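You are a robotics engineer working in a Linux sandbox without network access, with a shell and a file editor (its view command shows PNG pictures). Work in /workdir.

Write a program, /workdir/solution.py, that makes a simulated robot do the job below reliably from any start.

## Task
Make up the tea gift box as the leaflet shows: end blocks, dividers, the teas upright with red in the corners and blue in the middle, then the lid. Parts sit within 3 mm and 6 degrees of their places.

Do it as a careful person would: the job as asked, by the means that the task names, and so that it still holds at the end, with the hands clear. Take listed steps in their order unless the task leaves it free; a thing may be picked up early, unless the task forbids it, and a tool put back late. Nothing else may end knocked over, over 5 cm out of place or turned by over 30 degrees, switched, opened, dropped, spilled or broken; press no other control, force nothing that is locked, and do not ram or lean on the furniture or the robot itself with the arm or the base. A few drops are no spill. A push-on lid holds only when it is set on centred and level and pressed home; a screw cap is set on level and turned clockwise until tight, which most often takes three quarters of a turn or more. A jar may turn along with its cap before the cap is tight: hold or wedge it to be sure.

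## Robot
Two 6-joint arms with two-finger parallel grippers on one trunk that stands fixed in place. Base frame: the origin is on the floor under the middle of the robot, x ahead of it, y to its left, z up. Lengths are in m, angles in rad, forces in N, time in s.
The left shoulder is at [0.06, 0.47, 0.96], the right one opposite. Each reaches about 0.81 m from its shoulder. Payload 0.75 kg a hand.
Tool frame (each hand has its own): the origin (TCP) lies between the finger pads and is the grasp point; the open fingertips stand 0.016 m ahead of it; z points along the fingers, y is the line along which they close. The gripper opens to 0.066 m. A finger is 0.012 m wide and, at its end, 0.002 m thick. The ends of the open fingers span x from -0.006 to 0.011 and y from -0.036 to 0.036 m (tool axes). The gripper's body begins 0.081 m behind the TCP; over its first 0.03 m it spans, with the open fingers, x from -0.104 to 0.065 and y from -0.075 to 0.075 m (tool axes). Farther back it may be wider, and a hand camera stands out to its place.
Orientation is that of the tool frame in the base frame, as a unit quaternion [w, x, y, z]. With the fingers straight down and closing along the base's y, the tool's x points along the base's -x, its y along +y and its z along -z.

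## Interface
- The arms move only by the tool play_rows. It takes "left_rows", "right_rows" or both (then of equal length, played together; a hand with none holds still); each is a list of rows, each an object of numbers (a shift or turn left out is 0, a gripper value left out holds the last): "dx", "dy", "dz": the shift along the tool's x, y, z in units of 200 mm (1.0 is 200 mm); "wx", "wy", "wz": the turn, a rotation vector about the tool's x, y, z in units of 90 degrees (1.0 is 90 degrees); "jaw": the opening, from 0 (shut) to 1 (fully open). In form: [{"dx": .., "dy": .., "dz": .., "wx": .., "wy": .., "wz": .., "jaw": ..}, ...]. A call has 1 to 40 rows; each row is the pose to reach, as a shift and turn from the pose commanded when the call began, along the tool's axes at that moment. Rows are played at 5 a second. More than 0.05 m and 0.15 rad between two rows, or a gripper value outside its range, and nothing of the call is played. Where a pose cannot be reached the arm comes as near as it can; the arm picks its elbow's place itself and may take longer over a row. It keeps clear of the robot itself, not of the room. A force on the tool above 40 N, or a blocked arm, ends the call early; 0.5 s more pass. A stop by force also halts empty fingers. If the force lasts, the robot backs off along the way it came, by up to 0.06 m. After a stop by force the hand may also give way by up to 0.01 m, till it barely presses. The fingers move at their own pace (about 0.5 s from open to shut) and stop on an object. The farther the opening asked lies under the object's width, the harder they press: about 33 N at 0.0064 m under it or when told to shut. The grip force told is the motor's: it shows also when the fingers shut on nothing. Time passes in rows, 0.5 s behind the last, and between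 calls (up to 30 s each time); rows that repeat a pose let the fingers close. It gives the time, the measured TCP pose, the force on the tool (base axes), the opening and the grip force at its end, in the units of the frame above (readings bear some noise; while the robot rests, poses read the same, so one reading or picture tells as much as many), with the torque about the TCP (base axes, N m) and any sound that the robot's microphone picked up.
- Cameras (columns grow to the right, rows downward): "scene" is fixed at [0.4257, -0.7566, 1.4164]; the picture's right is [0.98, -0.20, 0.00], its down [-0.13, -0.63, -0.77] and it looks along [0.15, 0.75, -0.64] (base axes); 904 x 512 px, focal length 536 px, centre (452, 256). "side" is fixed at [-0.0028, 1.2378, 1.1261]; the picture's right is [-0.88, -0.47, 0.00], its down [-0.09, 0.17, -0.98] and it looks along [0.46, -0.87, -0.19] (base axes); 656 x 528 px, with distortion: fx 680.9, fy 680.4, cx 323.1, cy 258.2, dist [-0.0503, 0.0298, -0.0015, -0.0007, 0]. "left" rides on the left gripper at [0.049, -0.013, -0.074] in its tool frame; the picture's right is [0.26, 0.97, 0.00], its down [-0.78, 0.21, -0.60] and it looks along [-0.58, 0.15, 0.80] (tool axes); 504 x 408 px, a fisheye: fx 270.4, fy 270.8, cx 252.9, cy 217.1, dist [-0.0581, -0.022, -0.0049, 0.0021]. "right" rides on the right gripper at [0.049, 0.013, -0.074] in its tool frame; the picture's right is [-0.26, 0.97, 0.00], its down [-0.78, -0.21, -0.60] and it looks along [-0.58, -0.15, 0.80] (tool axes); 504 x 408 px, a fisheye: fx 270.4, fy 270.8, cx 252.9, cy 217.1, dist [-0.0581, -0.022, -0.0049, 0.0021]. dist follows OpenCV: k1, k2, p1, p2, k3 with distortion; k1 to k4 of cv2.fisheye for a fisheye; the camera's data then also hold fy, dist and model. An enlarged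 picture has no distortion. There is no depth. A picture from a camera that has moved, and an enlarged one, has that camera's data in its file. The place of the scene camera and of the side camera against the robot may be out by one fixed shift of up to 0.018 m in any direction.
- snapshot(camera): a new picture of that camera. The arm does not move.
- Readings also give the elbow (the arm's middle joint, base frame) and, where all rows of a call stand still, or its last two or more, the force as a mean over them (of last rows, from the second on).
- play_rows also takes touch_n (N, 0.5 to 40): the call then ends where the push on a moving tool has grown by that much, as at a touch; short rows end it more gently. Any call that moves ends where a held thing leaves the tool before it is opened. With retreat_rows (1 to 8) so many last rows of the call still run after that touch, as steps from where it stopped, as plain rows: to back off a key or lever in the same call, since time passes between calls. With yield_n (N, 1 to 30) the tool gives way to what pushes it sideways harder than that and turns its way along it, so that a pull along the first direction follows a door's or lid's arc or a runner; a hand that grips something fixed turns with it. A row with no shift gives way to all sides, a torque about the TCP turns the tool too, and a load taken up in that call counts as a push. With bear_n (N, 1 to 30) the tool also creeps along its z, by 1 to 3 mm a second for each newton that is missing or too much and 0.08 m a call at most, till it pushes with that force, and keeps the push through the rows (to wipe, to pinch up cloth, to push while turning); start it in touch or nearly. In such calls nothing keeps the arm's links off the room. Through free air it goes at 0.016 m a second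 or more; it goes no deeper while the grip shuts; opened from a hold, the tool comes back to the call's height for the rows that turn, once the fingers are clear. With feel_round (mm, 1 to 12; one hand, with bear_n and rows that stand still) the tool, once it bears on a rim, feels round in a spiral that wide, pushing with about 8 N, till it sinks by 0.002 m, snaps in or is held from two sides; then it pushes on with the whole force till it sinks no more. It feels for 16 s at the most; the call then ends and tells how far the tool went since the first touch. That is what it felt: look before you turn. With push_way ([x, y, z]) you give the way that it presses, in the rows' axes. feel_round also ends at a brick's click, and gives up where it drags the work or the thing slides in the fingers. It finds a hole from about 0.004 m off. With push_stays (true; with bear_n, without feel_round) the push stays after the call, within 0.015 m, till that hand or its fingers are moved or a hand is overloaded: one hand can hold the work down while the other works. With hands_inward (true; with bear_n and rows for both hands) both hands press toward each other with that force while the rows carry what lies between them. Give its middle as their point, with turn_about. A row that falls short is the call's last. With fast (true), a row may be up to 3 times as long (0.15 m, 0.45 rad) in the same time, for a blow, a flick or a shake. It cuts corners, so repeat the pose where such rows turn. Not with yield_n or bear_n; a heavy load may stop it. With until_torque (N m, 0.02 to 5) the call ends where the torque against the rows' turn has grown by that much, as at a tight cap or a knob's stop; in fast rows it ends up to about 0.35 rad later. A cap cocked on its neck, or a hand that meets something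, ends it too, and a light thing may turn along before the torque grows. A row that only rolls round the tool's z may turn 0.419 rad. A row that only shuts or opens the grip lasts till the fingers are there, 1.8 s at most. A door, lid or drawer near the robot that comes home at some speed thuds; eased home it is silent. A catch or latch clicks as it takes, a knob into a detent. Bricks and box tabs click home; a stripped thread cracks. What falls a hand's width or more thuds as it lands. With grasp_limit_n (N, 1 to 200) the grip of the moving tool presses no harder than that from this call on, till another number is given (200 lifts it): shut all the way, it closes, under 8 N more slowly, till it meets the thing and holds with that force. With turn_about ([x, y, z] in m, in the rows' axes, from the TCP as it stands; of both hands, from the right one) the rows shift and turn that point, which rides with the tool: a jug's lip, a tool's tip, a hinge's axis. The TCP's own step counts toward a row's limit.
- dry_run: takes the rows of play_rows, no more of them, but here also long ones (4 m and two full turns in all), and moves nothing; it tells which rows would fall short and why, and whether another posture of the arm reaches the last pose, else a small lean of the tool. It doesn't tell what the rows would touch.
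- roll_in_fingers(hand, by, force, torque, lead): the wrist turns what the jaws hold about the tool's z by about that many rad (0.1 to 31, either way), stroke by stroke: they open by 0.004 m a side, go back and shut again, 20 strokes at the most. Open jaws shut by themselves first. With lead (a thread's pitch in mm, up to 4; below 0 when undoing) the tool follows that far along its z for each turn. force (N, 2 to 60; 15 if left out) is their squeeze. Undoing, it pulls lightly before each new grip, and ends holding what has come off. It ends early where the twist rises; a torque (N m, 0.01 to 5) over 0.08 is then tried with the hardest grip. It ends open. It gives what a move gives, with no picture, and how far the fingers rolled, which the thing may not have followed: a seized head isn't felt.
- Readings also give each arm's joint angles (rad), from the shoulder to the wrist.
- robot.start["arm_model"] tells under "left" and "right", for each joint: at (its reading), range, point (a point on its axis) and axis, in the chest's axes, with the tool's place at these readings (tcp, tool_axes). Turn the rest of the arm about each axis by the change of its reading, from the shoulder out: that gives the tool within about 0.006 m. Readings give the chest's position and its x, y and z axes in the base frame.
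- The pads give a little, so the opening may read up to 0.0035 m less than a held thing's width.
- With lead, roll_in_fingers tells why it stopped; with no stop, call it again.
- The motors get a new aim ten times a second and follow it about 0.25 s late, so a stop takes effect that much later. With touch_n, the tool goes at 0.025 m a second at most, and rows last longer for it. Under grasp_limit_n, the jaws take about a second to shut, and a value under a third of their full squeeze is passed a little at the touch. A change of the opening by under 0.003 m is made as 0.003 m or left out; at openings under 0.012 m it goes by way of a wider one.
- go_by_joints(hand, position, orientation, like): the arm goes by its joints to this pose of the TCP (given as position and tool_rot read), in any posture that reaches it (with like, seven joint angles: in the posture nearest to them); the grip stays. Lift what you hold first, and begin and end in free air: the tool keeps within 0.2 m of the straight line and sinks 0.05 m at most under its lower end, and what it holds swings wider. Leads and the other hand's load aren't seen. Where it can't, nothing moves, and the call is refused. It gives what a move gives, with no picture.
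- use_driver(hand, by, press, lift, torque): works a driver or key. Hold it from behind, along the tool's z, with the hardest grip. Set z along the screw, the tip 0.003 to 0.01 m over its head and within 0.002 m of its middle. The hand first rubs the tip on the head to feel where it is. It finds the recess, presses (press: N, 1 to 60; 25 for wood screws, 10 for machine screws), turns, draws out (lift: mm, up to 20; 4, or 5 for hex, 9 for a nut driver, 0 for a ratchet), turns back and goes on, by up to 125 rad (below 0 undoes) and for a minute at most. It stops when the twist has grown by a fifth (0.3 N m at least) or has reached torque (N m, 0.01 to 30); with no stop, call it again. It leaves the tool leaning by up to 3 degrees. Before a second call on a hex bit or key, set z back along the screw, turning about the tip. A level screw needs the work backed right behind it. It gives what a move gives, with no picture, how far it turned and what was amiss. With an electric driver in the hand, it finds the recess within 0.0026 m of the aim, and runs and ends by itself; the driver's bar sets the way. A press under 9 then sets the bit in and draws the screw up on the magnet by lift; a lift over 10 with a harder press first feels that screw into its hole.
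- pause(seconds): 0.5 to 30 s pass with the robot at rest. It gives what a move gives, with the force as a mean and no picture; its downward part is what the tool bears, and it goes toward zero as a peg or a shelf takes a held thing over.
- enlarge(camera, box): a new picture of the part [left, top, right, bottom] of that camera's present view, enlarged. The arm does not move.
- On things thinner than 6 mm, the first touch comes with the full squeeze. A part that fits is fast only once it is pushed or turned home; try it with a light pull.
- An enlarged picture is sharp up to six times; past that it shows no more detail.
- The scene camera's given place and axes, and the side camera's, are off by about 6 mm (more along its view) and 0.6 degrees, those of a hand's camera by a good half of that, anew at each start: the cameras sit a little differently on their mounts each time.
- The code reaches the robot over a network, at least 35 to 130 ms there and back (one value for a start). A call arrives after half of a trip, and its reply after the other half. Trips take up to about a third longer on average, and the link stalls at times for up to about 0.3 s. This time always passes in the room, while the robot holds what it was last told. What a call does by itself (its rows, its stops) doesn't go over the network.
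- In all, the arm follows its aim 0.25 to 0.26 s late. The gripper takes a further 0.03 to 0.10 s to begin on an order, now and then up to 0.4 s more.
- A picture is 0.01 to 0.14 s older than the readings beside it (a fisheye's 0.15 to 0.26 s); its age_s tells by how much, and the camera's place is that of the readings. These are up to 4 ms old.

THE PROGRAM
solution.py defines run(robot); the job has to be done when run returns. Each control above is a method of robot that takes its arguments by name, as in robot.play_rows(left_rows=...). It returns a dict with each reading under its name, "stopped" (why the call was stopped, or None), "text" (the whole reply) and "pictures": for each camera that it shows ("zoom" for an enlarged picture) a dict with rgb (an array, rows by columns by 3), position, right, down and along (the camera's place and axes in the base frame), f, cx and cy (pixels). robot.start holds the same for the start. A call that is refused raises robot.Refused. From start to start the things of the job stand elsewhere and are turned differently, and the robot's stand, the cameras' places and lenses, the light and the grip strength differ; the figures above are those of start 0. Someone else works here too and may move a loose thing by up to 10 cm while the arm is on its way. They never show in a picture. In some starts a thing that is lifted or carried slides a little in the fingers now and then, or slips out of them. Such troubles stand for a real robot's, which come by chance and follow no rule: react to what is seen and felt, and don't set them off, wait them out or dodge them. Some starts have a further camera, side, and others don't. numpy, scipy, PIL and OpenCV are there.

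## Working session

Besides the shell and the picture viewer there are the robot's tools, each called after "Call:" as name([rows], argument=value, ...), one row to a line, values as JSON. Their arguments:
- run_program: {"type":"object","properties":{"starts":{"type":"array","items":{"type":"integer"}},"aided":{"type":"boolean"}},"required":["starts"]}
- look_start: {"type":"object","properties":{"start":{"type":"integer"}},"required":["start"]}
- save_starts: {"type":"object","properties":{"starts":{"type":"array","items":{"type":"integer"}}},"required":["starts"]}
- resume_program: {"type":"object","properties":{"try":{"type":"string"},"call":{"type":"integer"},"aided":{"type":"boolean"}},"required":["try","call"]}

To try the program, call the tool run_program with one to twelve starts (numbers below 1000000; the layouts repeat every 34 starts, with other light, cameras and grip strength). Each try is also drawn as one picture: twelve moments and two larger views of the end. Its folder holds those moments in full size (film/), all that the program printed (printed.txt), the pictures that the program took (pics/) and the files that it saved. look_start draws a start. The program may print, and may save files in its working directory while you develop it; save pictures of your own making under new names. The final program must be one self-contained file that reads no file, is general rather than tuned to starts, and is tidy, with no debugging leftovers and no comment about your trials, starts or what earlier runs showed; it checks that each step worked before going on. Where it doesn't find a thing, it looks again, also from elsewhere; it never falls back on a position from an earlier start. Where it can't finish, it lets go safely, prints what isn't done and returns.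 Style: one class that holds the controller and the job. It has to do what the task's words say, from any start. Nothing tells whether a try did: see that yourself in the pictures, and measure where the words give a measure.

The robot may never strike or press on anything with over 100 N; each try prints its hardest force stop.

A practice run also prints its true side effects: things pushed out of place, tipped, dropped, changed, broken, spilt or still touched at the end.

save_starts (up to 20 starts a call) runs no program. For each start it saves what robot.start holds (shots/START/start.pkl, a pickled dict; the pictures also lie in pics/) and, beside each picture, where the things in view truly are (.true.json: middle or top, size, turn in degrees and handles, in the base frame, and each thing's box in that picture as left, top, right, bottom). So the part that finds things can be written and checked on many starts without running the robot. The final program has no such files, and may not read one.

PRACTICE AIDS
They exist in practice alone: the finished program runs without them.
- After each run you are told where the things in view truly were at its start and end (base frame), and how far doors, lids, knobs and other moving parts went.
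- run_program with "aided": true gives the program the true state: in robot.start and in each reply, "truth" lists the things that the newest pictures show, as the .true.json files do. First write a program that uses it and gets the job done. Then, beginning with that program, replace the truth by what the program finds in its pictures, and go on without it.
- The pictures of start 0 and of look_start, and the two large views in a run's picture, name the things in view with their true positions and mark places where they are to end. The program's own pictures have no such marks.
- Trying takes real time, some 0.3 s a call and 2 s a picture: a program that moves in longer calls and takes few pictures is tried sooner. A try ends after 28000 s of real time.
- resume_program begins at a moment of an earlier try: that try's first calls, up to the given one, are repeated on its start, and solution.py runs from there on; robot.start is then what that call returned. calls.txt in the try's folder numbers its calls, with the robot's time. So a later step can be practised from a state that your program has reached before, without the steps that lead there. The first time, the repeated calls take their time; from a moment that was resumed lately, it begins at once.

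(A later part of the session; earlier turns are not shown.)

```bash
cd /workdir && cat src/10_geom* src/15_arm* src/20_shapes* 
```

```text
import itertools
import math
from types import SimpleNamespace as Bag

import cv2
import numpy as np
from scipy.linalg import block_diag
from scipy.spatial import ConvexHull
from scipy.spatial.transform import Rotation

MM = 1e-3
DEG = math.pi / 180


# ---------------------------------------------------------------- poses (4 x 4 matrices)

def pose(rotation=None, position=(0, 0, 0)):
    T = np.eye(4)
    if rotation is not None:
        T[:3, :3] = rotation
    T[:3, 3] = position
    return T


def shift(x=0.0, y=0.0, z=0.0):
    return pose(None, (x, y, z))


def inv(T):
    return pose(T[:3, :3].T, -T[:3, :3].T @ T[:3, 3])


def apply(T, points):
    return np.asarray(points) @ T[:3, :3].T + T[:3, 3]


def rot(vector):
    return cv2.Rodrigues(np.asarray(vector, float))[0]


def rot_y(angle):
    c, s = math.cos(angle), math.sin(angle)
    return np.array([[c, 0, s], [0, 1, 0], [-s, 0, c]])


def rot_z(angle):
    c, s = math.cos(angle), math.sin(angle)
    return np.array([[c, -s, 0], [s, c, 0], [0, 0, 1]])


def rotvec(rotation):
    return Rotation.from_matrix(rotation).as_rotvec()


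def twist(v):
    """The pose that shifts by v[:3] and turns by the rotation vector v[3:]."""
    return pose(rot(v[3:]), v[:3])


def untwist(T):
    return np.r_[T[:3, 3], rotvec(T[:3, :3])]


def adjoint(T):
    """Takes a small twist in T's own frame to the frame in which T is given."""
    A = np.zeros((6, 6))
    A[:3, :3] = A[3:, 3:] = T[:3, :3]
    A[:3, 3:] = np.cross(T[:3, 3], T[:3, :3].T).T
    return A


def flat(x, y, yaw, z=0.0):
    return pose(rot_z(yaw), (x, y, z))


def yaw_of(T):
    return math.atan2(T[1, 0] - T[0, 1], T[0, 0] + T[1, 1])


def wrap(angle, period=2 * math.pi):
    return (angle + period / 2) % period - period / 2


def lean_of(T):
    return math.acos(min(1.0, T[2, 2]))


def between(A, B, t):
    turn = rot(t * rotvec(A[:3, :3].T @ B[:3, :3]))
    return pose(A[:3, :3] @ turn, A[:3, 3] + t * (B[:3, 3] - A[:3, 3]))


def gap(A, B):
    """Distance and angle between two poses."""
    return np.linalg.norm(A[:3, 3] - B[:3, 3]), np.linalg.norm(rotvec(A[:3, :3].T @ B[:3, :3]))


# ---------------------------------------------------------------- an arm, seen from its shoulder
# Joints: waist, shoulder, elbow, forearm roll, wrist pitch, wrist roll.

UPPER_ARM, BEND, FOREARM, WRIST = math.hypot(0.3, 0.06), math.atan2(0.06, 0.3), 0.3, 0.1997
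JOINT_LOW = np.array([-2.0, -1.2, 0.55, -1.5, 0.2, -2.95])
JOINT_HIGH = np.array([2.0, 1.15, 2.7, 1.5, 2.1, 2.95])
JOINT_SLACK = np.array([0.1, 0.1, 0.2, 0.2, 0.1, 0.12])     # what plans leave for corrections
PINCH = shift(4 * MM, 0, 16 * MM)           # the middle between the fingertips, in the tool's frame
JAW_SPAN = 66 * MM


def arm_pose(q):
    """The tool's pose at these joint angles, and its twist for a turn of each joint."""
    waist = rot_z(q[0])
    fore = waist @ rot_y(q[1] + q[2])
    rolled = fore @ rot_z(q[3])
    R = rolled @ rot_y(q[4]) @ rot_z(q[5])
    elbow = waist @ rot_y(q[1] + BEND)[:, 2] * UPPER_ARM
    wrist = elbow + fore[:, 2] * FOREARM
    tool = wrist + R[:, 2] * WRIST
    axes = np.array([waist[:, 2], waist[:, 1], waist[:, 1], fore[:, 2], rolled[:, 1], R[:, 2]])
    levers = tool - np.array([np.zeros(3), np.zeros(3), elbow, wrist, wrist, wrist])
    return pose(R, tool), np.hstack([np.cross(axes, levers) @ R, axes @ R]).T


def arm_joints(T):
    """The joint angles for one tool pose or an array of them; beyond reach the arm is straight."""
    x, y, z = np.moveaxis(T[..., :3, 3] - T[..., :3, 2] * WRIST, -1, 0)
    waist, out = np.arctan2(y, x), np.hypot(x, y)
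    cosine = np.clip((out ** 2 + z ** 2 - UPPER_ARM ** 2 - FOREARM ** 2) / (2 * UPPER_ARM * FOREARM), -1, 1)
    elbow = np.arccos(cosine)
    upper = np.arctan2(out, z) - np.arctan2(FOREARM * np.sin(elbow), UPPER_ARM + FOREARM * cosine)
    ca, sa, cf, sf = (f(a)[..., None] for a in (waist, upper + elbow) for f in (np.cos, np.sin))
    radial = ca * T[..., 0, :3] + sa * T[..., 1, :3]
    across = ca * T[..., 1, :3] - sa * T[..., 0, :3]
    under, ahead = cf * radial - sf * T[..., 2, :3], sf * radial + cf * T[..., 2, :3]
    return np.stack([waist, upper - BEND, elbow + BEND, np.arctan2(across[..., 2], under[..., 2]),
                     np.arccos(np.clip(ahead[..., 2], -1, 1)), np.arctan2(ahead[..., 1], -ahead[..., 0])], -1)


def usual_lag(q):
    """How far the joints come to rest from their aims, when they were rising and when falling."""
    reach = UPPER_ARM * math.sin(q[1] + BEND) + FOREARM * math.sin(q[1] + q[2])
    return np.array([[-3, 5, 1, -3.5, -5, -2.5], [3, 70 * reach, 17, 3.5, 5, 2.5]]) * 1e-3


def pointing(yaw, tilt=0.0, lean=0.0):
    """A tool that points down, tilted toward yaw about the line of its jaws and leaning along it."""
    return pose(rot_z(yaw) @ rot((lean, 0, 0)) @ rot_y(math.pi - tilt))


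# ---------------------------------------------------------------- shapes of the parts
# A shape is a set of convex solids, for occlusion, and of the edges that a camera sees.
# Its origin is in the middle of its foot. Measures are in millimetres until shape() is done.

NONE, GREEN, RED, YELLOW, BLUE, DARK, WHITE, WOOD, HAND = range(9)


def extrude(outline, axis, low, high):
    """Corners and edges of a flat outline drawn out along an axis."""
    a, b = (np.insert(np.array(outline, float), axis, level, axis=1) for level in (low, high))
    edges = np.concatenate([np.stack([a, np.roll(a, 1, 0)], 1), np.stack([b, np.roll(b, 1, 0)], 1),
                            np.stack([a, b], 1)])
    return np.vstack([a, b]), edges


def rectangle(x, y):
    return [(-x, -y), (x, -y), (x, y), (-x, y)]


def circle(radius, count=24):
    angles = np.arange(count) * 2 * math.pi / count
    return radius * np.c_[np.cos(angles), np.sin(angles)]


def cuboid(xs, ys, zs):
    return np.array([(x, y, z) for x in xs for y in ys for z in zs], float)


def shape(solids, edges=(), drums=(), top=None, repeats=2):
    """solids: (corners, colour); edges: arrays of end points; drums: (radius, low, high).

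    top is the height at which it is known by its outline; it looks the same `repeats` times a turn.
    """
    planes = []
    for corners, _ in solids:
        faces = ConvexHull(corners * MM).equations
        planes.append(faces[np.unique(np.round(faces, 6) + 0.0, axis=0, return_index=True)[1]])
    corners = np.vstack([c for c, _ in solids]) * MM
    low, high = corners.min(0), corners.max(0)
    return Bag(planes=np.vstack(planes), starts=np.cumsum([0] + [len(p) for p in planes[:-1]]),
               colours=np.array([c for _, c in solids]), low=low, high=high, repeats=repeats,
               middle=(low + high) / 2, radius=np.linalg.norm(high - low) / 2,
               edges=np.concatenate(edges) * MM if len(edges) else np.zeros((0, 2, 3)),
               drums=np.array(drums).reshape(-1, 3) * MM, top=high[2] if top is None else top * MM,
               solids=solids, upright=None)


def box_shape(x=88.5, y=72.5, height=40.0, wall=2.5, floor=4.0):
    solids = []
    for s in (-1, 1):
        solids += [(cuboid((-x, x), (s * y, s * (y - wall)), (0, height)), GREEN),
                   (cuboid((s * x, s * (x - wall)), (-y, y), (0, height)), GREEN)]
    solids.append((cuboid((-x + wall, x - wall), (-y + wall, y - wall), (0, floor)), WHITE))
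    return shape(solids, [extrude(rectangle(x, y), 2, 0, height)[1],
                          extrude(rectangle(x - wall, y - wall), 2, floor, height)[1]])


def block_shape(x=8.0, y=68.5, height=56.0, at=23.5, groove=1.9, depth=5.7):
    """The grooves are in the face at +x."""
    outline = [(-x, y), (-x, -y), (x, -y)]
    for c in (-at, at):
        outline += [(x, c - groove), (x - depth, c - groove), (x - depth, c + groove), (x, c + groove)]
    solids = [(cuboid((-x, x - depth), (-y, y), (0, height)), DARK)]
    solids += [(cuboid((x - depth, x), ys, (0, height)), DARK)
               for ys in ((-y, -at - groove), (groove - at, at - groove), (at + groove, y))]
    return shape(solids, [extrude(outline + [(x, y)], 2, 0, height)[1]], repeats=1)


def divider_shape(x, slots_up, colour, y=1.6, height=36.0, at=23.5, slot=1.8, bevel=2.0):
    """It runs along x; two slots reach half way in from the top or from the bottom."""
    def place(points):
        return [(a, b if slots_up else height - b) for a, b in points]

    half, solids = height / 2, []
    outline = [(x - bevel, height), (x, height - bevel), (x, bevel), (x - bevel, 0),
               (bevel - x, 0), (-x, bevel), (-x, height - bevel), (bevel - x, height)]
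    solids.append(place([(x, half), (x, bevel), (x - bevel, 0), (bevel - x, 0), (-x, bevel), (-x, half)]))
    for c in (-at, at):
        outline += [(c - slot - bevel, height), (c - slot, height - bevel), (c - slot, half),
                    (c + slot, half), (c + slot, height - bevel), (c + slot + bevel, height)]
    for a, b in ((-x, -at - slot), (slot - at, at - slot), (at + slot, x)):
        solids.append(place([(a, half), (a, height - bevel), (a + bevel, height),
                             (b - bevel, height), (b, height - bevel), (b, half)]))
    solids = [(extrude(s, 1, -y, y)[0], colour) for s in solids]
    if not slots_up:
        solids.append((cuboid((bevel - x, x - bevel), (-y, y), (height, height + 0.05)), WHITE))
    return shape(solids, [extrude(place(outline), 1, -y, y)[1]])


def carton_shape(colour, half=20.5, height=53.0, inset=0.35):
    """Its edges are rounded, so they are seen a little inside its measures."""
    corners, edges = extrude(rectangle(half - inset, half - inset), 2, inset, height - inset)
    return shape([(corners, colour)], [edges], repeats=4)


def tube_shape(radius=20.5, height=52.5):
    return shape([(extrude(circle(radius), 2, 0, height)[0], YELLOW)], drums=[(radius, 0, height)], repeats=16)


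def lying_shape(form, looks=None, repeats=1):
    """A shape that has fallen over, with its top toward x; it may be known by the looks of a plainer one.

    tipped is the upright shape's pose in its frame. A tube's outline is at half its height.
    """
    looks = looks or form
    tipped = pose(rot_y(math.pi / 2) @ rot_z(math.pi / 2), (-form.middle[2], 0, form.high[1] + form.low[2]))
    solids = [(apply(tipped, corners * MM) / MM, colour) for corners, colour in looks.solids]
    lying = shape(solids, top=tipped[2, 3] / MM if len(form.drums) else None, repeats=repeats)
    lying.upright, lying.looks, lying.tipped = form, looks, tipped
    return lying


def slab_shape(x=8.0, y=68.5, height=56.0):
    """A block whose grooves may be on either side."""
    corners, edges = extrude(rectangle(x, y), 2, 0, height)
    return shape([(corners, DARK)], [edges])


def lid_shape(x=92.2, y=76.0, height=36.0, knob=12.0, top=58.0):
    """The gold border and ring that are printed on it are thin layers."""
    corners, edges = extrude(rectangle(x, y), 2, 0, height)
    borders, radii = [rectangle(84.3, 68.2), rectangle(83.0, 66.9)], (30.5, 28.4)
    layers = [(extrude(outline, 2, height - 1, height + 0.02 * (k + 1))[0], (YELLOW, GREEN)[k % 2])
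              for k, outline in enumerate(borders + [circle(radius) for radius in radii])]
    return shape([(corners, GREEN), (extrude(circle(knob, 16), 2, height, top)[0], WOOD)] + layers,
                 [edges] + [extrude(outline, 2, height, height)[1][:4] for outline in borders],
                 [(radius, height, height) for radius in radii], top=height)


def rack_shape(dividers=(), x=85.0, y=62.5, height=18.0):
    """dividers: (shape, offset from the rack's origin) of those that are to count as part of it."""
    corners, edges = extrude(rectangle(x, y), 2, 0, height)
    solids = [(corners, WOOD)] + [(c + at / MM, colour) for form, at in dividers for c, colour in form.solids]
    return shape(solids, [edges] + [(form.edges + at) / MM for form, at in dividers], repeats=1)


def leaflet_shape(y=213.0, height=266.0, back=154.0):
    """Its origin is in the middle of its front foot."""
    corners, _ = extrude([(0, 0), (back, height), (back + 3, height), (back + 3, 0)], 1, -y, y)
    front = corners[[0, 1, 5, 4]]
    return shape([(corners, WHITE)], [np.stack([front, np.roll(front, 1, 0)], 1)], top=0.0, repeats=1)


def fingers_shape(opening, colour=HAND):
    """Both fingers, in the frame of the pinch. They are wedges that meet at their tips."""
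    solids, edges = [], []
    for side in (-1, 1):
        def level(h, xs, outer):
            return [(x, side * (opening / MM / 2 + y), -h) for x in xs for y in (0.098 * h, outer)]

        tip, knee, waist = (level(h, (-5.1 - 0.357 * h, 5.1 + 0.194 * h), 1.25 + 0.452 * h) for h in (0, 46, 54))
        root = waist + level(66, (-28, 26), 31) + level(76, (-28, 27), 31) + level(97, (-20, 20), 31)
        solids += [(np.array(tip + waist), colour), (np.array(root), colour)]
        edges += list(zip(tip, knee)) + [(tip[0], tip[2]), (tip[2], tip[3])]
    return shape(solids, [np.array(edges)])


def hiding_shape(*spans):
    """A rough shape that only serves to tell what the robot hides."""
    return shape([(cuboid(*span), HAND) for span in spans])


GRIPPER = hiding_shape(((-24, 24), (-78, 78), (-78, -115)), ((-108, 72), (-32, 32), (-62, -125)),
                       ((-38, 38), (-42, 42), (-100, -225)))
LINK = hiding_shape(((-45, 45), (-45, 45), (-30, 330)))
SHAPES = {'box': box_shape(), 'lid': lid_shape(), 'rack': rack_shape(), 'leaflet': leaflet_shape(),
          'block': block_shape(), 'long': divider_shape(74.0, True, WHITE),
          'cross': divider_shape(68.5, False, WOOD), 'red': carton_shape(RED), 'blue': carton_shape(BLUE),
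          'yellow': tube_shape()}
RACK_PLACES = [(kind, np.array([0, (k - 1.5) * 32, 10]) * MM) for k, kind in enumerate(['long', 'cross'] * 2)]
FULL_RACK = rack_shape([(SHAPES[kind], at) for kind, at in RACK_PLACES])
```

```bash
cd /workdir && cat src/30_vision* src/35_grasps*
```

```text
# ---------------------------------------------------------------- seeing shapes in a picture
# An item is a pair: a shape and its pose in the camera's frame.

BENCH_TINT = np.array([1.08, 1.0, 0.78])    # pictures are balanced so that the bench has this colour


def ramp(value, low, high):
    return np.clip((value - low) / (high - low), 0, 1)


def colour_maps(rgb):
    """How much each pixel looks like each colour of the parts, from 0 to 1; NONE is the bench."""
    r, g, b = cv2.split(cv2.GaussianBlur(rgb, (0, 0), 0.8))
    total = r + g + b + 40
    warm = (r - b) / (r + b + 30)
    yellowish = (g - b) / (g + b + 30)
    reddish = (r - g) / (r + g + 30)
    maps = np.zeros((HAND + 1,) + r.shape, np.float32)
    maps[GREEN] = ramp(-reddish, 0.02, 0.08) * ramp(yellowish, -0.04, -0.01)
    maps[RED] = ramp((r - 2 * g + b) / total, 0.04, 0.12) * ramp(reddish, 0.06, 0.13)
    maps[YELLOW] = ramp(yellowish, 0.18, 0.3) * ramp(reddish, 0.25, 0.17)
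    maps[BLUE] = ramp(-yellowish, 0.025, 0.08) * ramp(-warm, 0.07, 0.14)
    plain = 1 - maps[GREEN:BLUE + 1].max(0)
    maps[DARK] = ramp(total, 420, 300) * ramp(warm, 0.11, 0.05) * plain
    maps[WHITE] = ramp(total, 280, 400) * ramp(warm, 0.13, 0.07) * plain
    maps[WOOD] = ramp(warm, 0.17, 0.27) * ramp(reddish, 0.03, 0.08) * (1 - maps[RED])
    maps[NONE] = plain * (1 - maps[DARK])
    return maps


def camera_pose(picture):
    u, _, vt = np.linalg.svd(np.column_stack([picture['right'], picture['down'], picture['along']]))
    return pose(u @ vt, picture['position'])


def view_of(picture, gains):
    """glare is where the red of a picture is at its limit, burnt where all three colours are."""
    raw = picture['rgb'].astype(np.float32)
    rgb = raw * np.float32(gains)
    return Bag(f=picture['f'], centre=np.array([picture['cx'], picture['cy']]) - 0.5,
               size=np.array(rgb.shape[1::-1]), maps=colour_maps(rgb),
               glare=ramp(raw[..., 0], 235, 250), burnt=ramp(cv2.blur(raw.min(2), (3, 3)), 236, 248),
               levels=cv2.GaussianBlur(np.sqrt(rgb + 10), (0, 0), 0.6))


def white_balance(pictures):
    """Gains that give the bench, which is the commonest warm colour in the pictures, its own tint."""
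    pixels = np.vstack([picture['rgb'][::4, ::4].reshape(-1, 3) for picture in pictures]).astype(float)
    pixels = pixels[(pixels.max(1) < 235) & (pixels[:, 1] > 70) & (pixels[:, 0] > 1.1 * pixels[:, 2])]
    return BENCH_TINT / np.median(pixels / pixels[:, 1:2], axis=0)


def project(view, points):
    return points[..., :2] / np.maximum(points[..., 2:], 0.005) * view.f + view.centre


def rays(view, pixels):
    return np.concatenate([(pixels - view.centre) / view.f, np.ones_like(pixels[..., :1])], -1)


def inside(view, pixels, margin=0):
    return ((pixels >= margin) & (pixels <= view.size - 1 - margin)).all(-1)


def lookup(image, pixels):
    """The image's values at pixels (an array of any shape by 2), interpolated."""
    count = pixels.size // 2
    grid = np.zeros((-(-max(count, 1) // 256) * 256, 2), np.float32)
    grid[:count] = pixels.reshape(-1, 2)
    values = cv2.remap(image, grid.reshape(-1, 256, 2), None, cv2.INTER_LINEAR)
    return values.reshape(len(grid), -1)[:count].reshape(pixels.shape[:-1] + image.shape[2:])


def cast(items, directions):
    """What rays from the camera meet first: its depth, the item's number and its colour."""
    depth = np.full(len(directions), np.inf)
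    owner, colour = np.full(len(directions), -1), np.full(len(directions), NONE)
    units = directions / np.linalg.norm(directions, axis=1, keepdims=True)
    for index, (form, T) in enumerate(items):
        middle = apply(T, form.middle)
        outside = middle @ middle - form.radius ** 2
        near = np.flatnonzero(units @ middle > math.sqrt(outside)) if outside > 0 else np.arange(len(units))
        if not len(near):
            continue
        normals = form.planes[:, :3] @ T[:3, :3].T
        along = (normals @ directions[near].T).astype(np.float32)
        along[along == 0] = 1e-9
        reach = (normals @ T[:3, 3] - form.planes[:, 3]).astype(np.float32)[:, None] / along
        enter = np.maximum.reduceat(np.where(along < 0, reach, 0), form.starts)
        leave = np.minimum.reduceat(np.where(along > 0, reach, np.inf), form.starts)
        enter[enter >= leave] = np.inf
        first = enter.min(0)
        wins = first < depth[near]
        hit = near[wins]
        depth[hit], owner[hit], colour[hit] = first[wins], index, form.colours[enter.argmin(0)[wins]]
    return depth, owner, colour


def edge_points(form, eye, step):
    """Points along a shape's edges as seen from eye, their tangents and their edges' numbers."""
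    if form.upright:
        points, tangents, numbers = edge_points(form.looks, apply(inv(form.tipped), eye), step)
        return apply(form.tipped, points), tangents @ form.tipped[:3, :3].T, numbers
    edges, distance = [form.edges], math.hypot(eye[0], eye[1])
    for radius, low, high in form.drums:
        if distance > radius:
            for angle in math.atan2(eye[1], eye[0]) + np.array([-1, 1]) * math.acos(radius / distance):
                edges.append([[(radius * math.cos(angle), radius * math.sin(angle), z) for z in (low, high)]])
    edges = np.concatenate(edges)
    spans = edges[:, 1] - edges[:, 0]
    lengths = np.linalg.norm(spans, axis=1)
    counts = np.round(lengths / step).astype(int)
    number = np.repeat(np.arange(len(edges)), counts)
    fraction = (np.arange(len(number)) - np.repeat(np.cumsum(counts) - counts, counts) + 0.5) / counts[number]
    points = [edges[number, 0] + spans[number] * fraction[:, None]]
    tangents, numbers = [spans[number] / lengths[number, None]], [number]
    for radius, low, high in form.drums:
        ring = circle(1.0, max(16, int(2 * math.pi * radius / step)))
        for j, z in enumerate(np.unique([low, high])):
            points.append(np.c_[ring * radius, np.full(len(ring), z)])
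            tangents.append(np.c_[-ring[:, 1], ring[:, 0], np.zeros(len(ring))])
            numbers.append(len(edges) + 4 * j + np.arange(len(ring)) * 4 // len(ring))
    return np.vstack(points), np.vstack(tangents), np.concatenate(numbers)


def visible_edges(view, item, others):
    """The points of an item's edges that the camera should see, and the colours on both sides of them."""
    form, T = item
    eye = inv(T)[:3, 3]
    step = min(5 * max(np.linalg.norm(eye - form.middle), 0.06) / view.f, max(form.radius / 20, 3 * MM))
    points, tangents, edge = edge_points(form, eye, step)
    points = apply(T, points)
    pixels = project(view, points)
    along = project(view, points + tangents @ T[:3, :3].T * 1e-4) - pixels
    length = np.linalg.norm(along, axis=1)
    keep = (points[:, 2] > 0.02) & inside(view, pixels, 5) & (length * points[:, 2] > 0.25e-4 * view.f)
    points, pixels, edge = points[keep], pixels[keep], edge[keep]
    normal = along[keep, ::-1] * (1, -1) / length[keep, None]
    probes = rays(view, np.vstack([pixels + offset * normal for offset in (0, -2.5, 2.5)]))
    depth, owner, colour = (found.reshape(3, -1) for found in cast([item] + others, probes))
    screened = (owner[1:] > 0) & (depth[1:] < points[:, 2] - 4 * MM)
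    keep = (depth[0] > points[:, 2] - 0.4 * MM) & ~screened.any(0) & (colour != HAND).all(0)
    x, y, w = (points[keep, 0] / points[keep, 2], points[keep, 1] / points[keep, 2], 1 / points[keep, 2])
    u, v = normal[keep].T
    rates = view.f * np.column_stack([u * w, v * w, -(u * x + v * y) * w, -u * x * y - v * (1 + y * y),
                                      u * (1 + x * x) + v * x * y, v * x - u * y])
    return Bag(edge=edge[keep], pixel=pixels[keep], normal=normal[keep], colours=colour[1:, keep].T,
               scale=view.f * w, rates=rates @ adjoint(T), outline=(owner[1, keep] == 0) != (owner[2, keep] == 0),
               share=keep.sum() * step / form.radius)


def edge_candidates(view, samples, reach):
    """For each sample the likeliest edges across it: their offsets in pixels and their merits."""
    offsets = np.arange(-reach - 3, reach + 4)
    line = samples.pixel[:, None] + offsets[None, :, None] * samples.normal[:, None]
    aside = (samples.normal[:, ::-1] * (1.5, -1.5))[:, None]
    profile = sum(lookup(view.levels, line + k * aside) for k in (-1, 0, 1)) / 3
    step = profile[:, 2:] - profile[:, :-2]
    grey = step.mean(2)
    strength = np.sqrt(grey ** 2 + 2 * ((step - grey[..., None]) ** 2).sum(2))
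    left, peak, right = strength[:, 1:-3], strength[:, 2:-2], strength[:, 3:-1]
    exact = offsets[3:-3] + 0.5 * (left - right) / np.minimum(left - 2 * peak + right, -1e-6)
    merit = peak ** 2 / (peak ** 2 + 0.35 ** 2) * ((peak > left) & (peak >= right) & (peak > 0.12))
    merit *= inside(view, line[:, 3:-3], 3)
    likeness = np.zeros(line.shape[:2], np.float32)
    for colour in np.unique(samples.colours[samples.colours != NONE]):
        sign = (samples.colours[:, 1] == colour).astype(int) - (samples.colours[:, 0] == colour)
        rows = np.flatnonzero(sign)
        likeness[rows] += sign[rows, None] * lookup(view.maps[colour], line[rows])
    merit *= np.clip(0.5 + 0.7 * (likeness[:, 5:-1] - likeness[:, 1:-5]), 0.1, 1)
    best = np.argsort(-merit, axis=1)[:, :3 + reach // 5]
    merit = np.take_along_axis(merit, best, 1)
    return np.where(merit > 0, np.take_along_axis(exact, best, 1), 0).astype(np.float32), merit


def search_edges(view, samples, rates, rng):
    """The step, in units of its spread, that lays most samples on edges; rates take it to pixels."""
    reach = int(np.clip(2.7 * np.percentile(np.linalg.norm(rates, axis=1), 97), 4, 48))
    offsets, merit = edge_candidates(view, samples, reach)
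    apart = (np.arange(-reach - 1, reach + 2, dtype=np.float32) - offsets[..., None]) ** 2
    rows = np.arange(len(rates)) * (2 * reach + 3) + reach + 1
    trials, blur = np.vstack([np.zeros(6), rng.normal(size=(600, 6))]), max(reach / 7, 1.5)
    while True:
        table = (merit[..., None] * np.exp(apart / (-2 * blur ** 2))).max(1)
        table[:, [0, -1]] = 0
        moved = np.rint(trials @ rates.T).clip(-reach - 1, reach + 1).astype(int)
        score = 120 * table.ravel()[rows + moved].mean(1) - 0.5 * (trials ** 2).sum(1)
        elite = trials[np.argsort(-score)[:40]]
        if blur < 1.1:
            return elite[0]
        local = np.linalg.cholesky(np.linalg.inv(rates.T @ rates / len(rates) * 3 / blur ** 2 + 2 * np.eye(6)))
        a, b, c = elite[rng.integers(40, size=(3, 300))]
        trials = np.vstack([elite, a + (b - c) * rng.uniform(0, 0.7, (300, 1)) + rng.normal(size=(300, 6)) @ local.T])
        blur *= 0.75


def colour_cover(view, item, others, samples):
    """The share of the item's visible surface that has the colour it should have."""
    low, high = samples.pixel.min(0), samples.pixel.max(0)
    pixels = np.dstack(np.meshgrid(*np.linspace(low, high, 22).T)).reshape(-1, 2)
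    _, owner, colour = cast([item] + others, rays(view, pixels))
    agrees = []
    for each in np.unique(colour[owner == 0]):
        if each in (WHITE, WOOD):
            likeness = 1 - np.maximum(view.maps[GREEN], view.maps[BLUE])
        else:
            printed = 1.8 if each in (RED, BLUE) else 1.0
            likeness = np.maximum(printed * view.maps[each], 0.5 * (view.glare if each == YELLOW else view.burnt))
        agrees.append(lookup(likeness, pixels[(owner == 0) & (colour == each)]))
    return float(np.concatenate(agrees).mean()) if agrees else 0.0


def match(view, item, others, spread, rng):
    """Fits an item to the picture, within a spread (the covariance of its twist) of where it is.

    Gives its pose, the information and the pull of the edges on its twist there, and the share of
    its edges and colour that the picture bears out; None if too little of it is in view.
    """
    form, start = item
    values, vectors = np.linalg.eigh(spread)
    root, z = vectors * np.sqrt(np.maximum(values, 1e-14)), np.zeros(6)
    for blur in (None, 2.2, 1.3, 1.0):
        T = start @ twist(root @ z)
        samples = visible_edges(view, (form, T), others)
        if len(samples.edge) < 14:
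            return None
        rates = samples.rates @ root
        if blur is None:
            z = search_edges(view, samples, rates, rng)
            continue
        offsets, merit = edge_candidates(view, samples, int(2 + 2 * blur))
        step = np.zeros(6)
        for _ in range(4):
            near = merit * np.exp(-0.5 * ((offsets - (rates @ step)[:, None]) / blur) ** 2)
            total = near.sum(1)
            wanted, sure = (near * offsets).sum(1) / (total + 1e-9), total / (total + 0.1)
            bias = 0.25 ** 2 + (0.12 * MM * samples.scale) ** 2
            weight = sure / ((0.6 * blur) ** 2 + np.bincount(samples.edge, sure)[samples.edge] * bias)
            step = np.linalg.solve(rates.T @ (rates * weight[:, None]) + np.eye(6), rates.T @ (weight * wanted) - z)
        z = z + step
    borne, plain = np.minimum(total / 0.25, 1), samples.outline | (samples.colours[:, 0] != samples.colours[:, 1])
    legible = 1 - 0.95 * lookup(view.burnt, samples.pixel) * (1 - borne)
    return Bag(form=form, pose=T, information=samples.rates.T @ (samples.rates * weight[:, None]),
               pull=samples.rates.T @ (weight * wanted), share=samples.share * legible.mean(),
               support=float(np.average(borne, weights=(0.4 + 1.6 * plain) * legible)),
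               cover=colour_cover(view, (form, T), others, samples))


def bench_grid(step, z=0.0):
    x, y = np.meshgrid(np.arange(0.16, 0.96, step), np.arange(-0.8, 0.72, step), indexing='ij')
    return np.dstack([x, y, np.full(x.shape, z)])


def outline_hits(view, camera, form, others, count):
    """Poses on the bench at which the picture, laid flat at the shape's top, shows its outline."""
    step = (2.5 if form.radius < 0.1 else 4) * MM
    grid = bench_grid(step, form.top)
    points = apply(inv(camera), grid)
    seen = inside(view, project(view, points), 3) & (points[..., 2] > 0.03)
    if seen.sum() < 100:
        return []
    rows, columns = np.flatnonzero(seen.any(1)), np.flatnonzero(seen.any(0))
    crop = np.s_[rows[0]:rows[-1] + 1, columns[0]:columns[-1] + 1]
    grid, points, seen = grid[crop], points[crop], seen[crop]
    seen[seen] = cast(others, points[seen] / points[seen][:, 2:])[0] > points[seen][:, 2]
    seen = cv2.erode(seen.astype(np.float32), np.ones((3, 3)))
    pixels = project(view, points)
    levels = lookup(view.levels, pixels)
    gx, gy = (cv2.Sobel(levels, -1, dx, 1 - dx) * seen[..., None] for dx in (0, 1))
    energy, *field = (cv2.GaussianBlur(part.sum(2), (0, 0), 0.9)
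                      for part in (gx * gx + gy * gy, gy * gy - gx * gx, -2 * gx * gy))
    field = [part / (energy + 12) for part in field]
    colour = cv2.GaussianBlur(lookup(view.maps[form.colours[0]], pixels) * seen, (0, 0), 1.0)
    outline, tangents, _ = edge_points(form, np.array([0, 0, 1e3]), step / 2)
    level = (np.abs(outline[:, 2] - form.top) < 1e-4) & (np.abs(tangents[:, 2]) < 0.1)
    outline, angles = outline[level], np.arctan2(tangents[level, 1], tangents[level, 0])
    half = int(np.linalg.norm(outline, axis=1).max() / step) + 2
    turns = max(1, round(2 * math.pi / max(form.repeats, 2) / (2.0 * step / form.radius)))
    best, best_yaw = np.zeros(seen.shape, np.float32), np.zeros(seen.shape)
    for yaw in np.arange(turns) * 2 * math.pi / max(form.repeats, 2) / turns:
        def mean_along(image, values):
            kernel = np.zeros((2 * half + 1,) * 2, np.float32)
            np.add.at(kernel, tuple(np.rint(outline @ rot_z(yaw).T / step + half).astype(int).T[:2]), values)
            return cv2.filter2D(image, -1, kernel / len(outline), borderType=cv2.BORDER_CONSTANT)

        edges = mean_along(field[0], np.cos(2 * (angles + yaw))) + mean_along(field[1], np.sin(2 * (angles + yaw)))
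        score = np.maximum(edges, 0) * (0.1 + np.minimum(mean_along(colour, 1.0), 0.5))
        best_yaw[score > best] = yaw
        best = np.maximum(best, score)
    peaks = np.argwhere((best == cv2.dilate(best, np.ones((9, 9)))) & (best > 0.03))
    peaks = peaks[np.argsort(-best[tuple(peaks.T)])[:count]]
    return [flat(*grid[i, j, :2], best_yaw[i, j]) for i, j in peaks]


# ---------------------------------------------------------------- the job's places and grasps
# The work frame is the base frame with its origin raised to the bench top.

BENCH_HEIGHT = 0.74                         # a first guess; the pictures measure it
FLOOR, PITCH = 4 * MM, 47 * MM              # the box's floor, and from cell to cell
CLEAR = 80 * MM                             # what is carried passes over everything at this height
STAND_FRONT = 0.24                          # the robot's own stand is higher than the parts
PICTURE = [110, 30, 400, 300]               # the part of a hand camera's view that is used
TALL_PICTURE = [130, 0, 380, 280]           # the same with a divider in the hand
TEAS, DIVIDERS = ('yellow', 'blue', 'red'), ('long', 'cross')
ON_END = lying_shape(SHAPES['block'], slab_shape(), 2)      # a flat block is righted by way of its end
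LYING = {'block': lying_shape(ON_END, repeats=2), **{kind: lying_shape(SHAPES[kind]) for kind in TEAS}}
# Spots that stand out from what is a step to either side, and do not when the thing is turned round, in mm.
MARKS = {'block': (cuboid((4.2, 5.8), (-23.5, 23.5), (56,)), (0, 6.5, 0)),
         'rack': (cuboid((-23.5, 23.5), (-48, 16), (46,)), (6.5, 0, 0)),
         'yellow': (cuboid((11.4, 12.2, 13.0), (-3, 3), (41,)), (5, 0, 0)),
         **dict.fromkeys(('red', 'blue'), (cuboid((3, 6), range(-8, 9, 2), (41,)), (0, 4, 0)))}
COUNTS = {'box': 1, 'lid': 1, 'rack': 1, 'leaflet': 1, 'block': 2, 'red': 4, 'yellow': 4, 'blue': 1}
SURVEYS = {'left': np.array([(0.42, 0.10), (0.62, 0.10), (0.63, 0.38), (0.40, 0.36)]),
           'right': np.array([(0.48, 0.03), (0.42, -0.14), (0.64, -0.12), (0.65, -0.42), (0.40, -0.40)])}
PLACES = (
    [('block', flat(-side * 77.3 * MM, 0, math.pi * (side < 0), FLOOR)) for side in (1, -1)]
    + [('long', flat(0, side * PITCH / 2, 0, FLOOR)) for side in (1, -1)]
    + [('cross', flat(side * PITCH / 2, 0, math.pi / 2, FLOOR)) for side in (1, -1)]
    + [('yellow', flat(i * PITCH, j * PITCH, 0, FLOOR)) for i, j in ((1, 0), (-1, 0), (0, 1), (0, -1))]
    + [('blue', flat(0, 0, 0, FLOOR))]
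    + [('red', flat(i * PITCH, j * PITCH, 0, FLOOR)) for i in (1, -1) for j in (1, -1)]
    + [('lid', flat(0, 0, 0, 27 * MM))])
MIDDLE = 10                                 # once this place is filled, the teas hide the dividers
SEATED = (1.2, 1.2, 0.6, 0.6, 0.6, 1.2)     # the doubt of a part's pose in its place
LEANING = np.array([36 * MM, 0, 8 * MM, 0, -1, 0])      # the twist of a block that tips out over the box's wall
PHASES = (('block',), ('long',), ('cross',), TEAS + ('lid',))
UNREACHABLE = 60.0                          # a cost from which on a way of holding is ruled out
EXTRA_MOVE = 3.5                            # the cost of setting a part down on the way, or of a drag


def hand_points(opening):
    """Points on the outside of the fingers, the gripper's body and its cameras, in the tool's frame."""
    points = [(4 + x, side * (opening / MM / 2 + 1.25 + 0.452 * h), 16 - h) for side in (-1, 1)
              for h in (0, 5, 10, 16, 24, 36, 50, 66) for x in (-5.1 - 0.357 * h, 0, 5.1 + 0.194 * h)]
    for xs, ys, zs in (((-20, 20), (-75, 75), (-81,)), ((35, 67), (-28, 0, 28), (-68, -95)),
                       ((-104, -70), (-25, 25), (-81, -120)), ((-40, 40), (-40, 40), (-190,))):
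        points += list(cuboid(xs, ys, zs))
    return np.array(points) * MM


def carry_points(poses, points):
    """The points at each of an array of poses."""
    return np.swapaxes(poses[..., :3, :3] @ points.T + poses[..., :3, 3:], -1, -2)


def grip(width, opening, force, top, depth, yaws, tilts, weight, leans=(0,), offsets=(0,)):
    """How a part is held, in millimetres, newtons and degrees; weight is how much exactness it needs.

    The tool's poses are in the part's frame. Leaning and off-centre ones only serve to move it about the
    bench; held are the poses once the part has turned square to the fingers, and ends how it is set down.
    """
    def tools(ways):
        return np.array([flat(0, 0, yaw * DEG, (top - depth) * MM) @ shift(offset * MM)
                         @ pointing(0, tilt * DEG, lean * DEG) @ inv(PINCH) for yaw, tilt, lean, offset in ways])

    ways = np.array(list(itertools.product(yaws, tilts, leans, offsets)), float)
    _, tilt, lean, offset = ways.T
    return Bag(width=width * MM, opening=opening * MM, force=force, weight=weight, tools=tools(ways),
               held=tools(ways * (1, 1, 0, 1)), ends=np.tile(np.eye(4), (len(ways), 1, 1)),
               centred=offset == 0, plain=(lean == 0) & (offset == 0) & (tilt < 45),
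               cost=((tilt - 3) / 22) ** 2 + (tilt < 0) * 0.3 + (lean / 7) ** 2 + np.abs(offset) / 25)


def lying_grip(form, ahead, force, depth, yaws, leans, offsets):
    """A fallen part is held ahead of its middle and stood up, or else laid down where that can be done."""
    _, half, top = form.high / MM
    lying = grip(2 * half, JAW_SPAN / MM, force, top, depth, yaws, LYING_TILTS, 1.4, leans, offsets)
    tools, held = shift(ahead * MM) @ lying.tools, shift(ahead * MM) @ lying.held
    room = carry_points(inv(form.tipped) @ held, hand_points(JAW_SPAN))[..., 2].min(1)
    stands = lying.centred & (room > 10 * MM) & ((inv(form.tipped) @ held)[:, 2, 2] < -0.45)
    vars(lying).update(tools=np.r_[tools[stands], lying.tools], held=np.r_[held[stands], lying.held],
                       plain=np.r_[np.zeros(stands.sum(), bool), stands & lying.plain],
                       ends=np.r_[[inv(form.tipped)] * stands.sum(), lying.ends],
                       cost=np.r_[lying.cost[stands], lying.cost + 3 * EXTRA_MOVE])
    return lying


def grip_of(thing):
    if not thing.form.upright:
        return GRIPS[thing.kind]
    return LYING_GRIPS['tea' if thing.kind in TEAS else 'on end' if thing.form is ON_END else 'flat']


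def gate(level, play, search=(0, 0), aside=0.0, pitch=0.0, sway=0.0):
    """A rim or a gap that a part has to pass on its way in, in millimetres and degrees.

    level is the height of the middle of its foot there, play how far off it may be along its own axes, and
    search how far apart further tries are along the box's. It is held aside along its length and pitched,
    with one end or the other leading, and the wrist sways it about to feel for the gap.
    """
    return Bag(level=level * MM, play=np.array(play) * MM, search=np.array(search) * MM, sway=sway * DEG,
               offsets=[pose(rot_y(end * pitch * DEG), (end * aside * MM, 0, 0)) for end in (1, -1)])


TILTS = (-20, -10, 0, 7, 14, 21, 28)
FAR_TILTS = TILTS + (35, 42, 49, 56)
GRIPS = {'block': grip(16, 36, 26, 56, 12, (90, -90), FAR_TILTS, 1.2, (0, -15, 15, -28, 28, -39, 39), (0, -30, -52)),
         'long': grip(3, 16, 30, 36, 11, (0,), TILTS, 2.0),
         'cross': grip(3, 16, 30, 36, 10, (0,), TILTS, 1.4),
         'red': grip(41, 62, 10, 52.5, 10, (0,), FAR_TILTS, 1.4, (0, -18, 18, -28, 28), (0, -9)),
         'yellow': grip(41, 62, 10, 52.5, 10, (0,), FAR_TILTS, 1.4),
         'lid': grip(22, 50, 30, 58, 12, range(0, 180, 20), TILTS + (35,), 1.5)}
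GRIPS['blue'] = GRIPS['red']
LYING_TILTS = (-48, -41, -34, -17, 0, 17, 34, 41, 48, 54)
LYING_GRIPS = {'tea': lying_grip(LYING['red'], 10, 10, 23.5, (0, 90, 180, 270), (0, -18, 18), (0, -9)),
               'flat': lying_grip(LYING['block'], 52, 26, 9, (0, 180), (0,), (0, -48)),
               'on end': lying_grip(ON_END, 14, 26, 18, (0, 180), (0,), (0,))}
GATES = {'block': [gate(40, (4, 3, 3), (2, 2))],
         'long': [gate(67.2, (1.2, 1.0, 2), (1.0, 0.5), pitch=-5, sway=2.2),
                  gate(54.3, (4, 4, 7), (0.8, 0.3), aside=-1.5, pitch=-5, sway=2.2)],
         'cross': [gate(40, (0.9, 0.9, 2), (0.6, 1.1)), gate(22, (2.5, 1.0, 3), (2.4, 0))],
         **dict.fromkeys(TEAS, [gate(60, (1.5, 1.5, 3), (-1.5, 0.5)), gate(40, (0.8, 0.8, 2.5), (1.3, 1.5))])}
PROBE_DEPTH = 5.5 * MM
PROBES = ((0, 0), (1, 1), (1, -1), (-1, 1), (-1, -1), (0, 0))
BLOCK_ENTRY, BLOCK_SLANTS = shift(34 * MM), np.array([flat(36 * MM, 0, turn * DEG) for turn in (24, -24)])
WALL_PINCHES = np.array([shift(x * MM, y * MM, 28 * MM) @ pointing(yaw * DEG + turn, tilt * DEG) @ inv(PINCH)
                         for along in (-47, 0, 47) for side in (1, -1)
                         for x, y, yaw in ((along, side * 71.2, 0), (side * 87.2, along * 0.8, 90))
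                         for turn in (0, math.pi) for tilt in (0, 12, 24, 34)])
WALL_COSTS = 8 * (1 + WALL_PINCHES[:, 2, 2])
SIDE_PINCHES = WALL_PINCHES[np.abs(WALL_PINCHES[:, 1, 1]) > 0.9]    # these stay free once the blocks are in
WALL_OPENING = 22 * MM


def symmetries(form):
    return np.array([flat(0, 0, 2 * math.pi * k / form.repeats) for k in range(form.repeats)])


def turned_like(T, wanted, repeats):
    """Of the poses in which a shape looks as at T, the one whose yaw is nearest to the wanted one's."""
    apart = yaw_of(wanted) - yaw_of(T)
    return T @ flat(0, 0, apart - wrap(apart, 2 * math.pi / repeats))


def corners_of(form):
    return cuboid(*zip(form.low, form.high))


def footprint(form):
    """Points at most 25 mm apart over the rectangle that a shape covers."""
    xs, ys = (np.linspace(low, high, int((high - low) / 0.025) + 2) for low, high in zip(form.low[:2], form.high))
    return cuboid(xs, ys, (0,))


def distance_to(form, T, points):
    """About how far points are from a shape at pose T; below zero they are in it."""
    local = apply(inv(T), points)
    apart = np.maximum(form.low - local, local - form.high).max(-1)
    near = apart < 30 * MM
    heights = local[near] @ form.planes[:, :3].T + form.planes[:, 3]
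    apart[near] = np.maximum.reduceat(heights, form.starts, axis=1).min(1) if near.any() else 0
    return apart


def flat_distance(form, poses, points):
    """How far the nearest of some points is from a shape's footprint, at each of an array of poses."""
    local = (points[:, :2] - poses[..., None, :2, 3]) @ poses[..., :2, :2]
    beyond = np.maximum(form.low[:2] - local, local - form.high[:2])
    return (np.linalg.norm(np.maximum(beyond, 0), axis=-1) + np.minimum(beyond.max(-1), 0)).min(-1)


def lifted(poses, height):
    poses = poses.copy()
    poses[..., 2, 3] += height
    return poses


Setback = RuntimeWarning                    # a step went wrong, and the job goes on from what is seen
```

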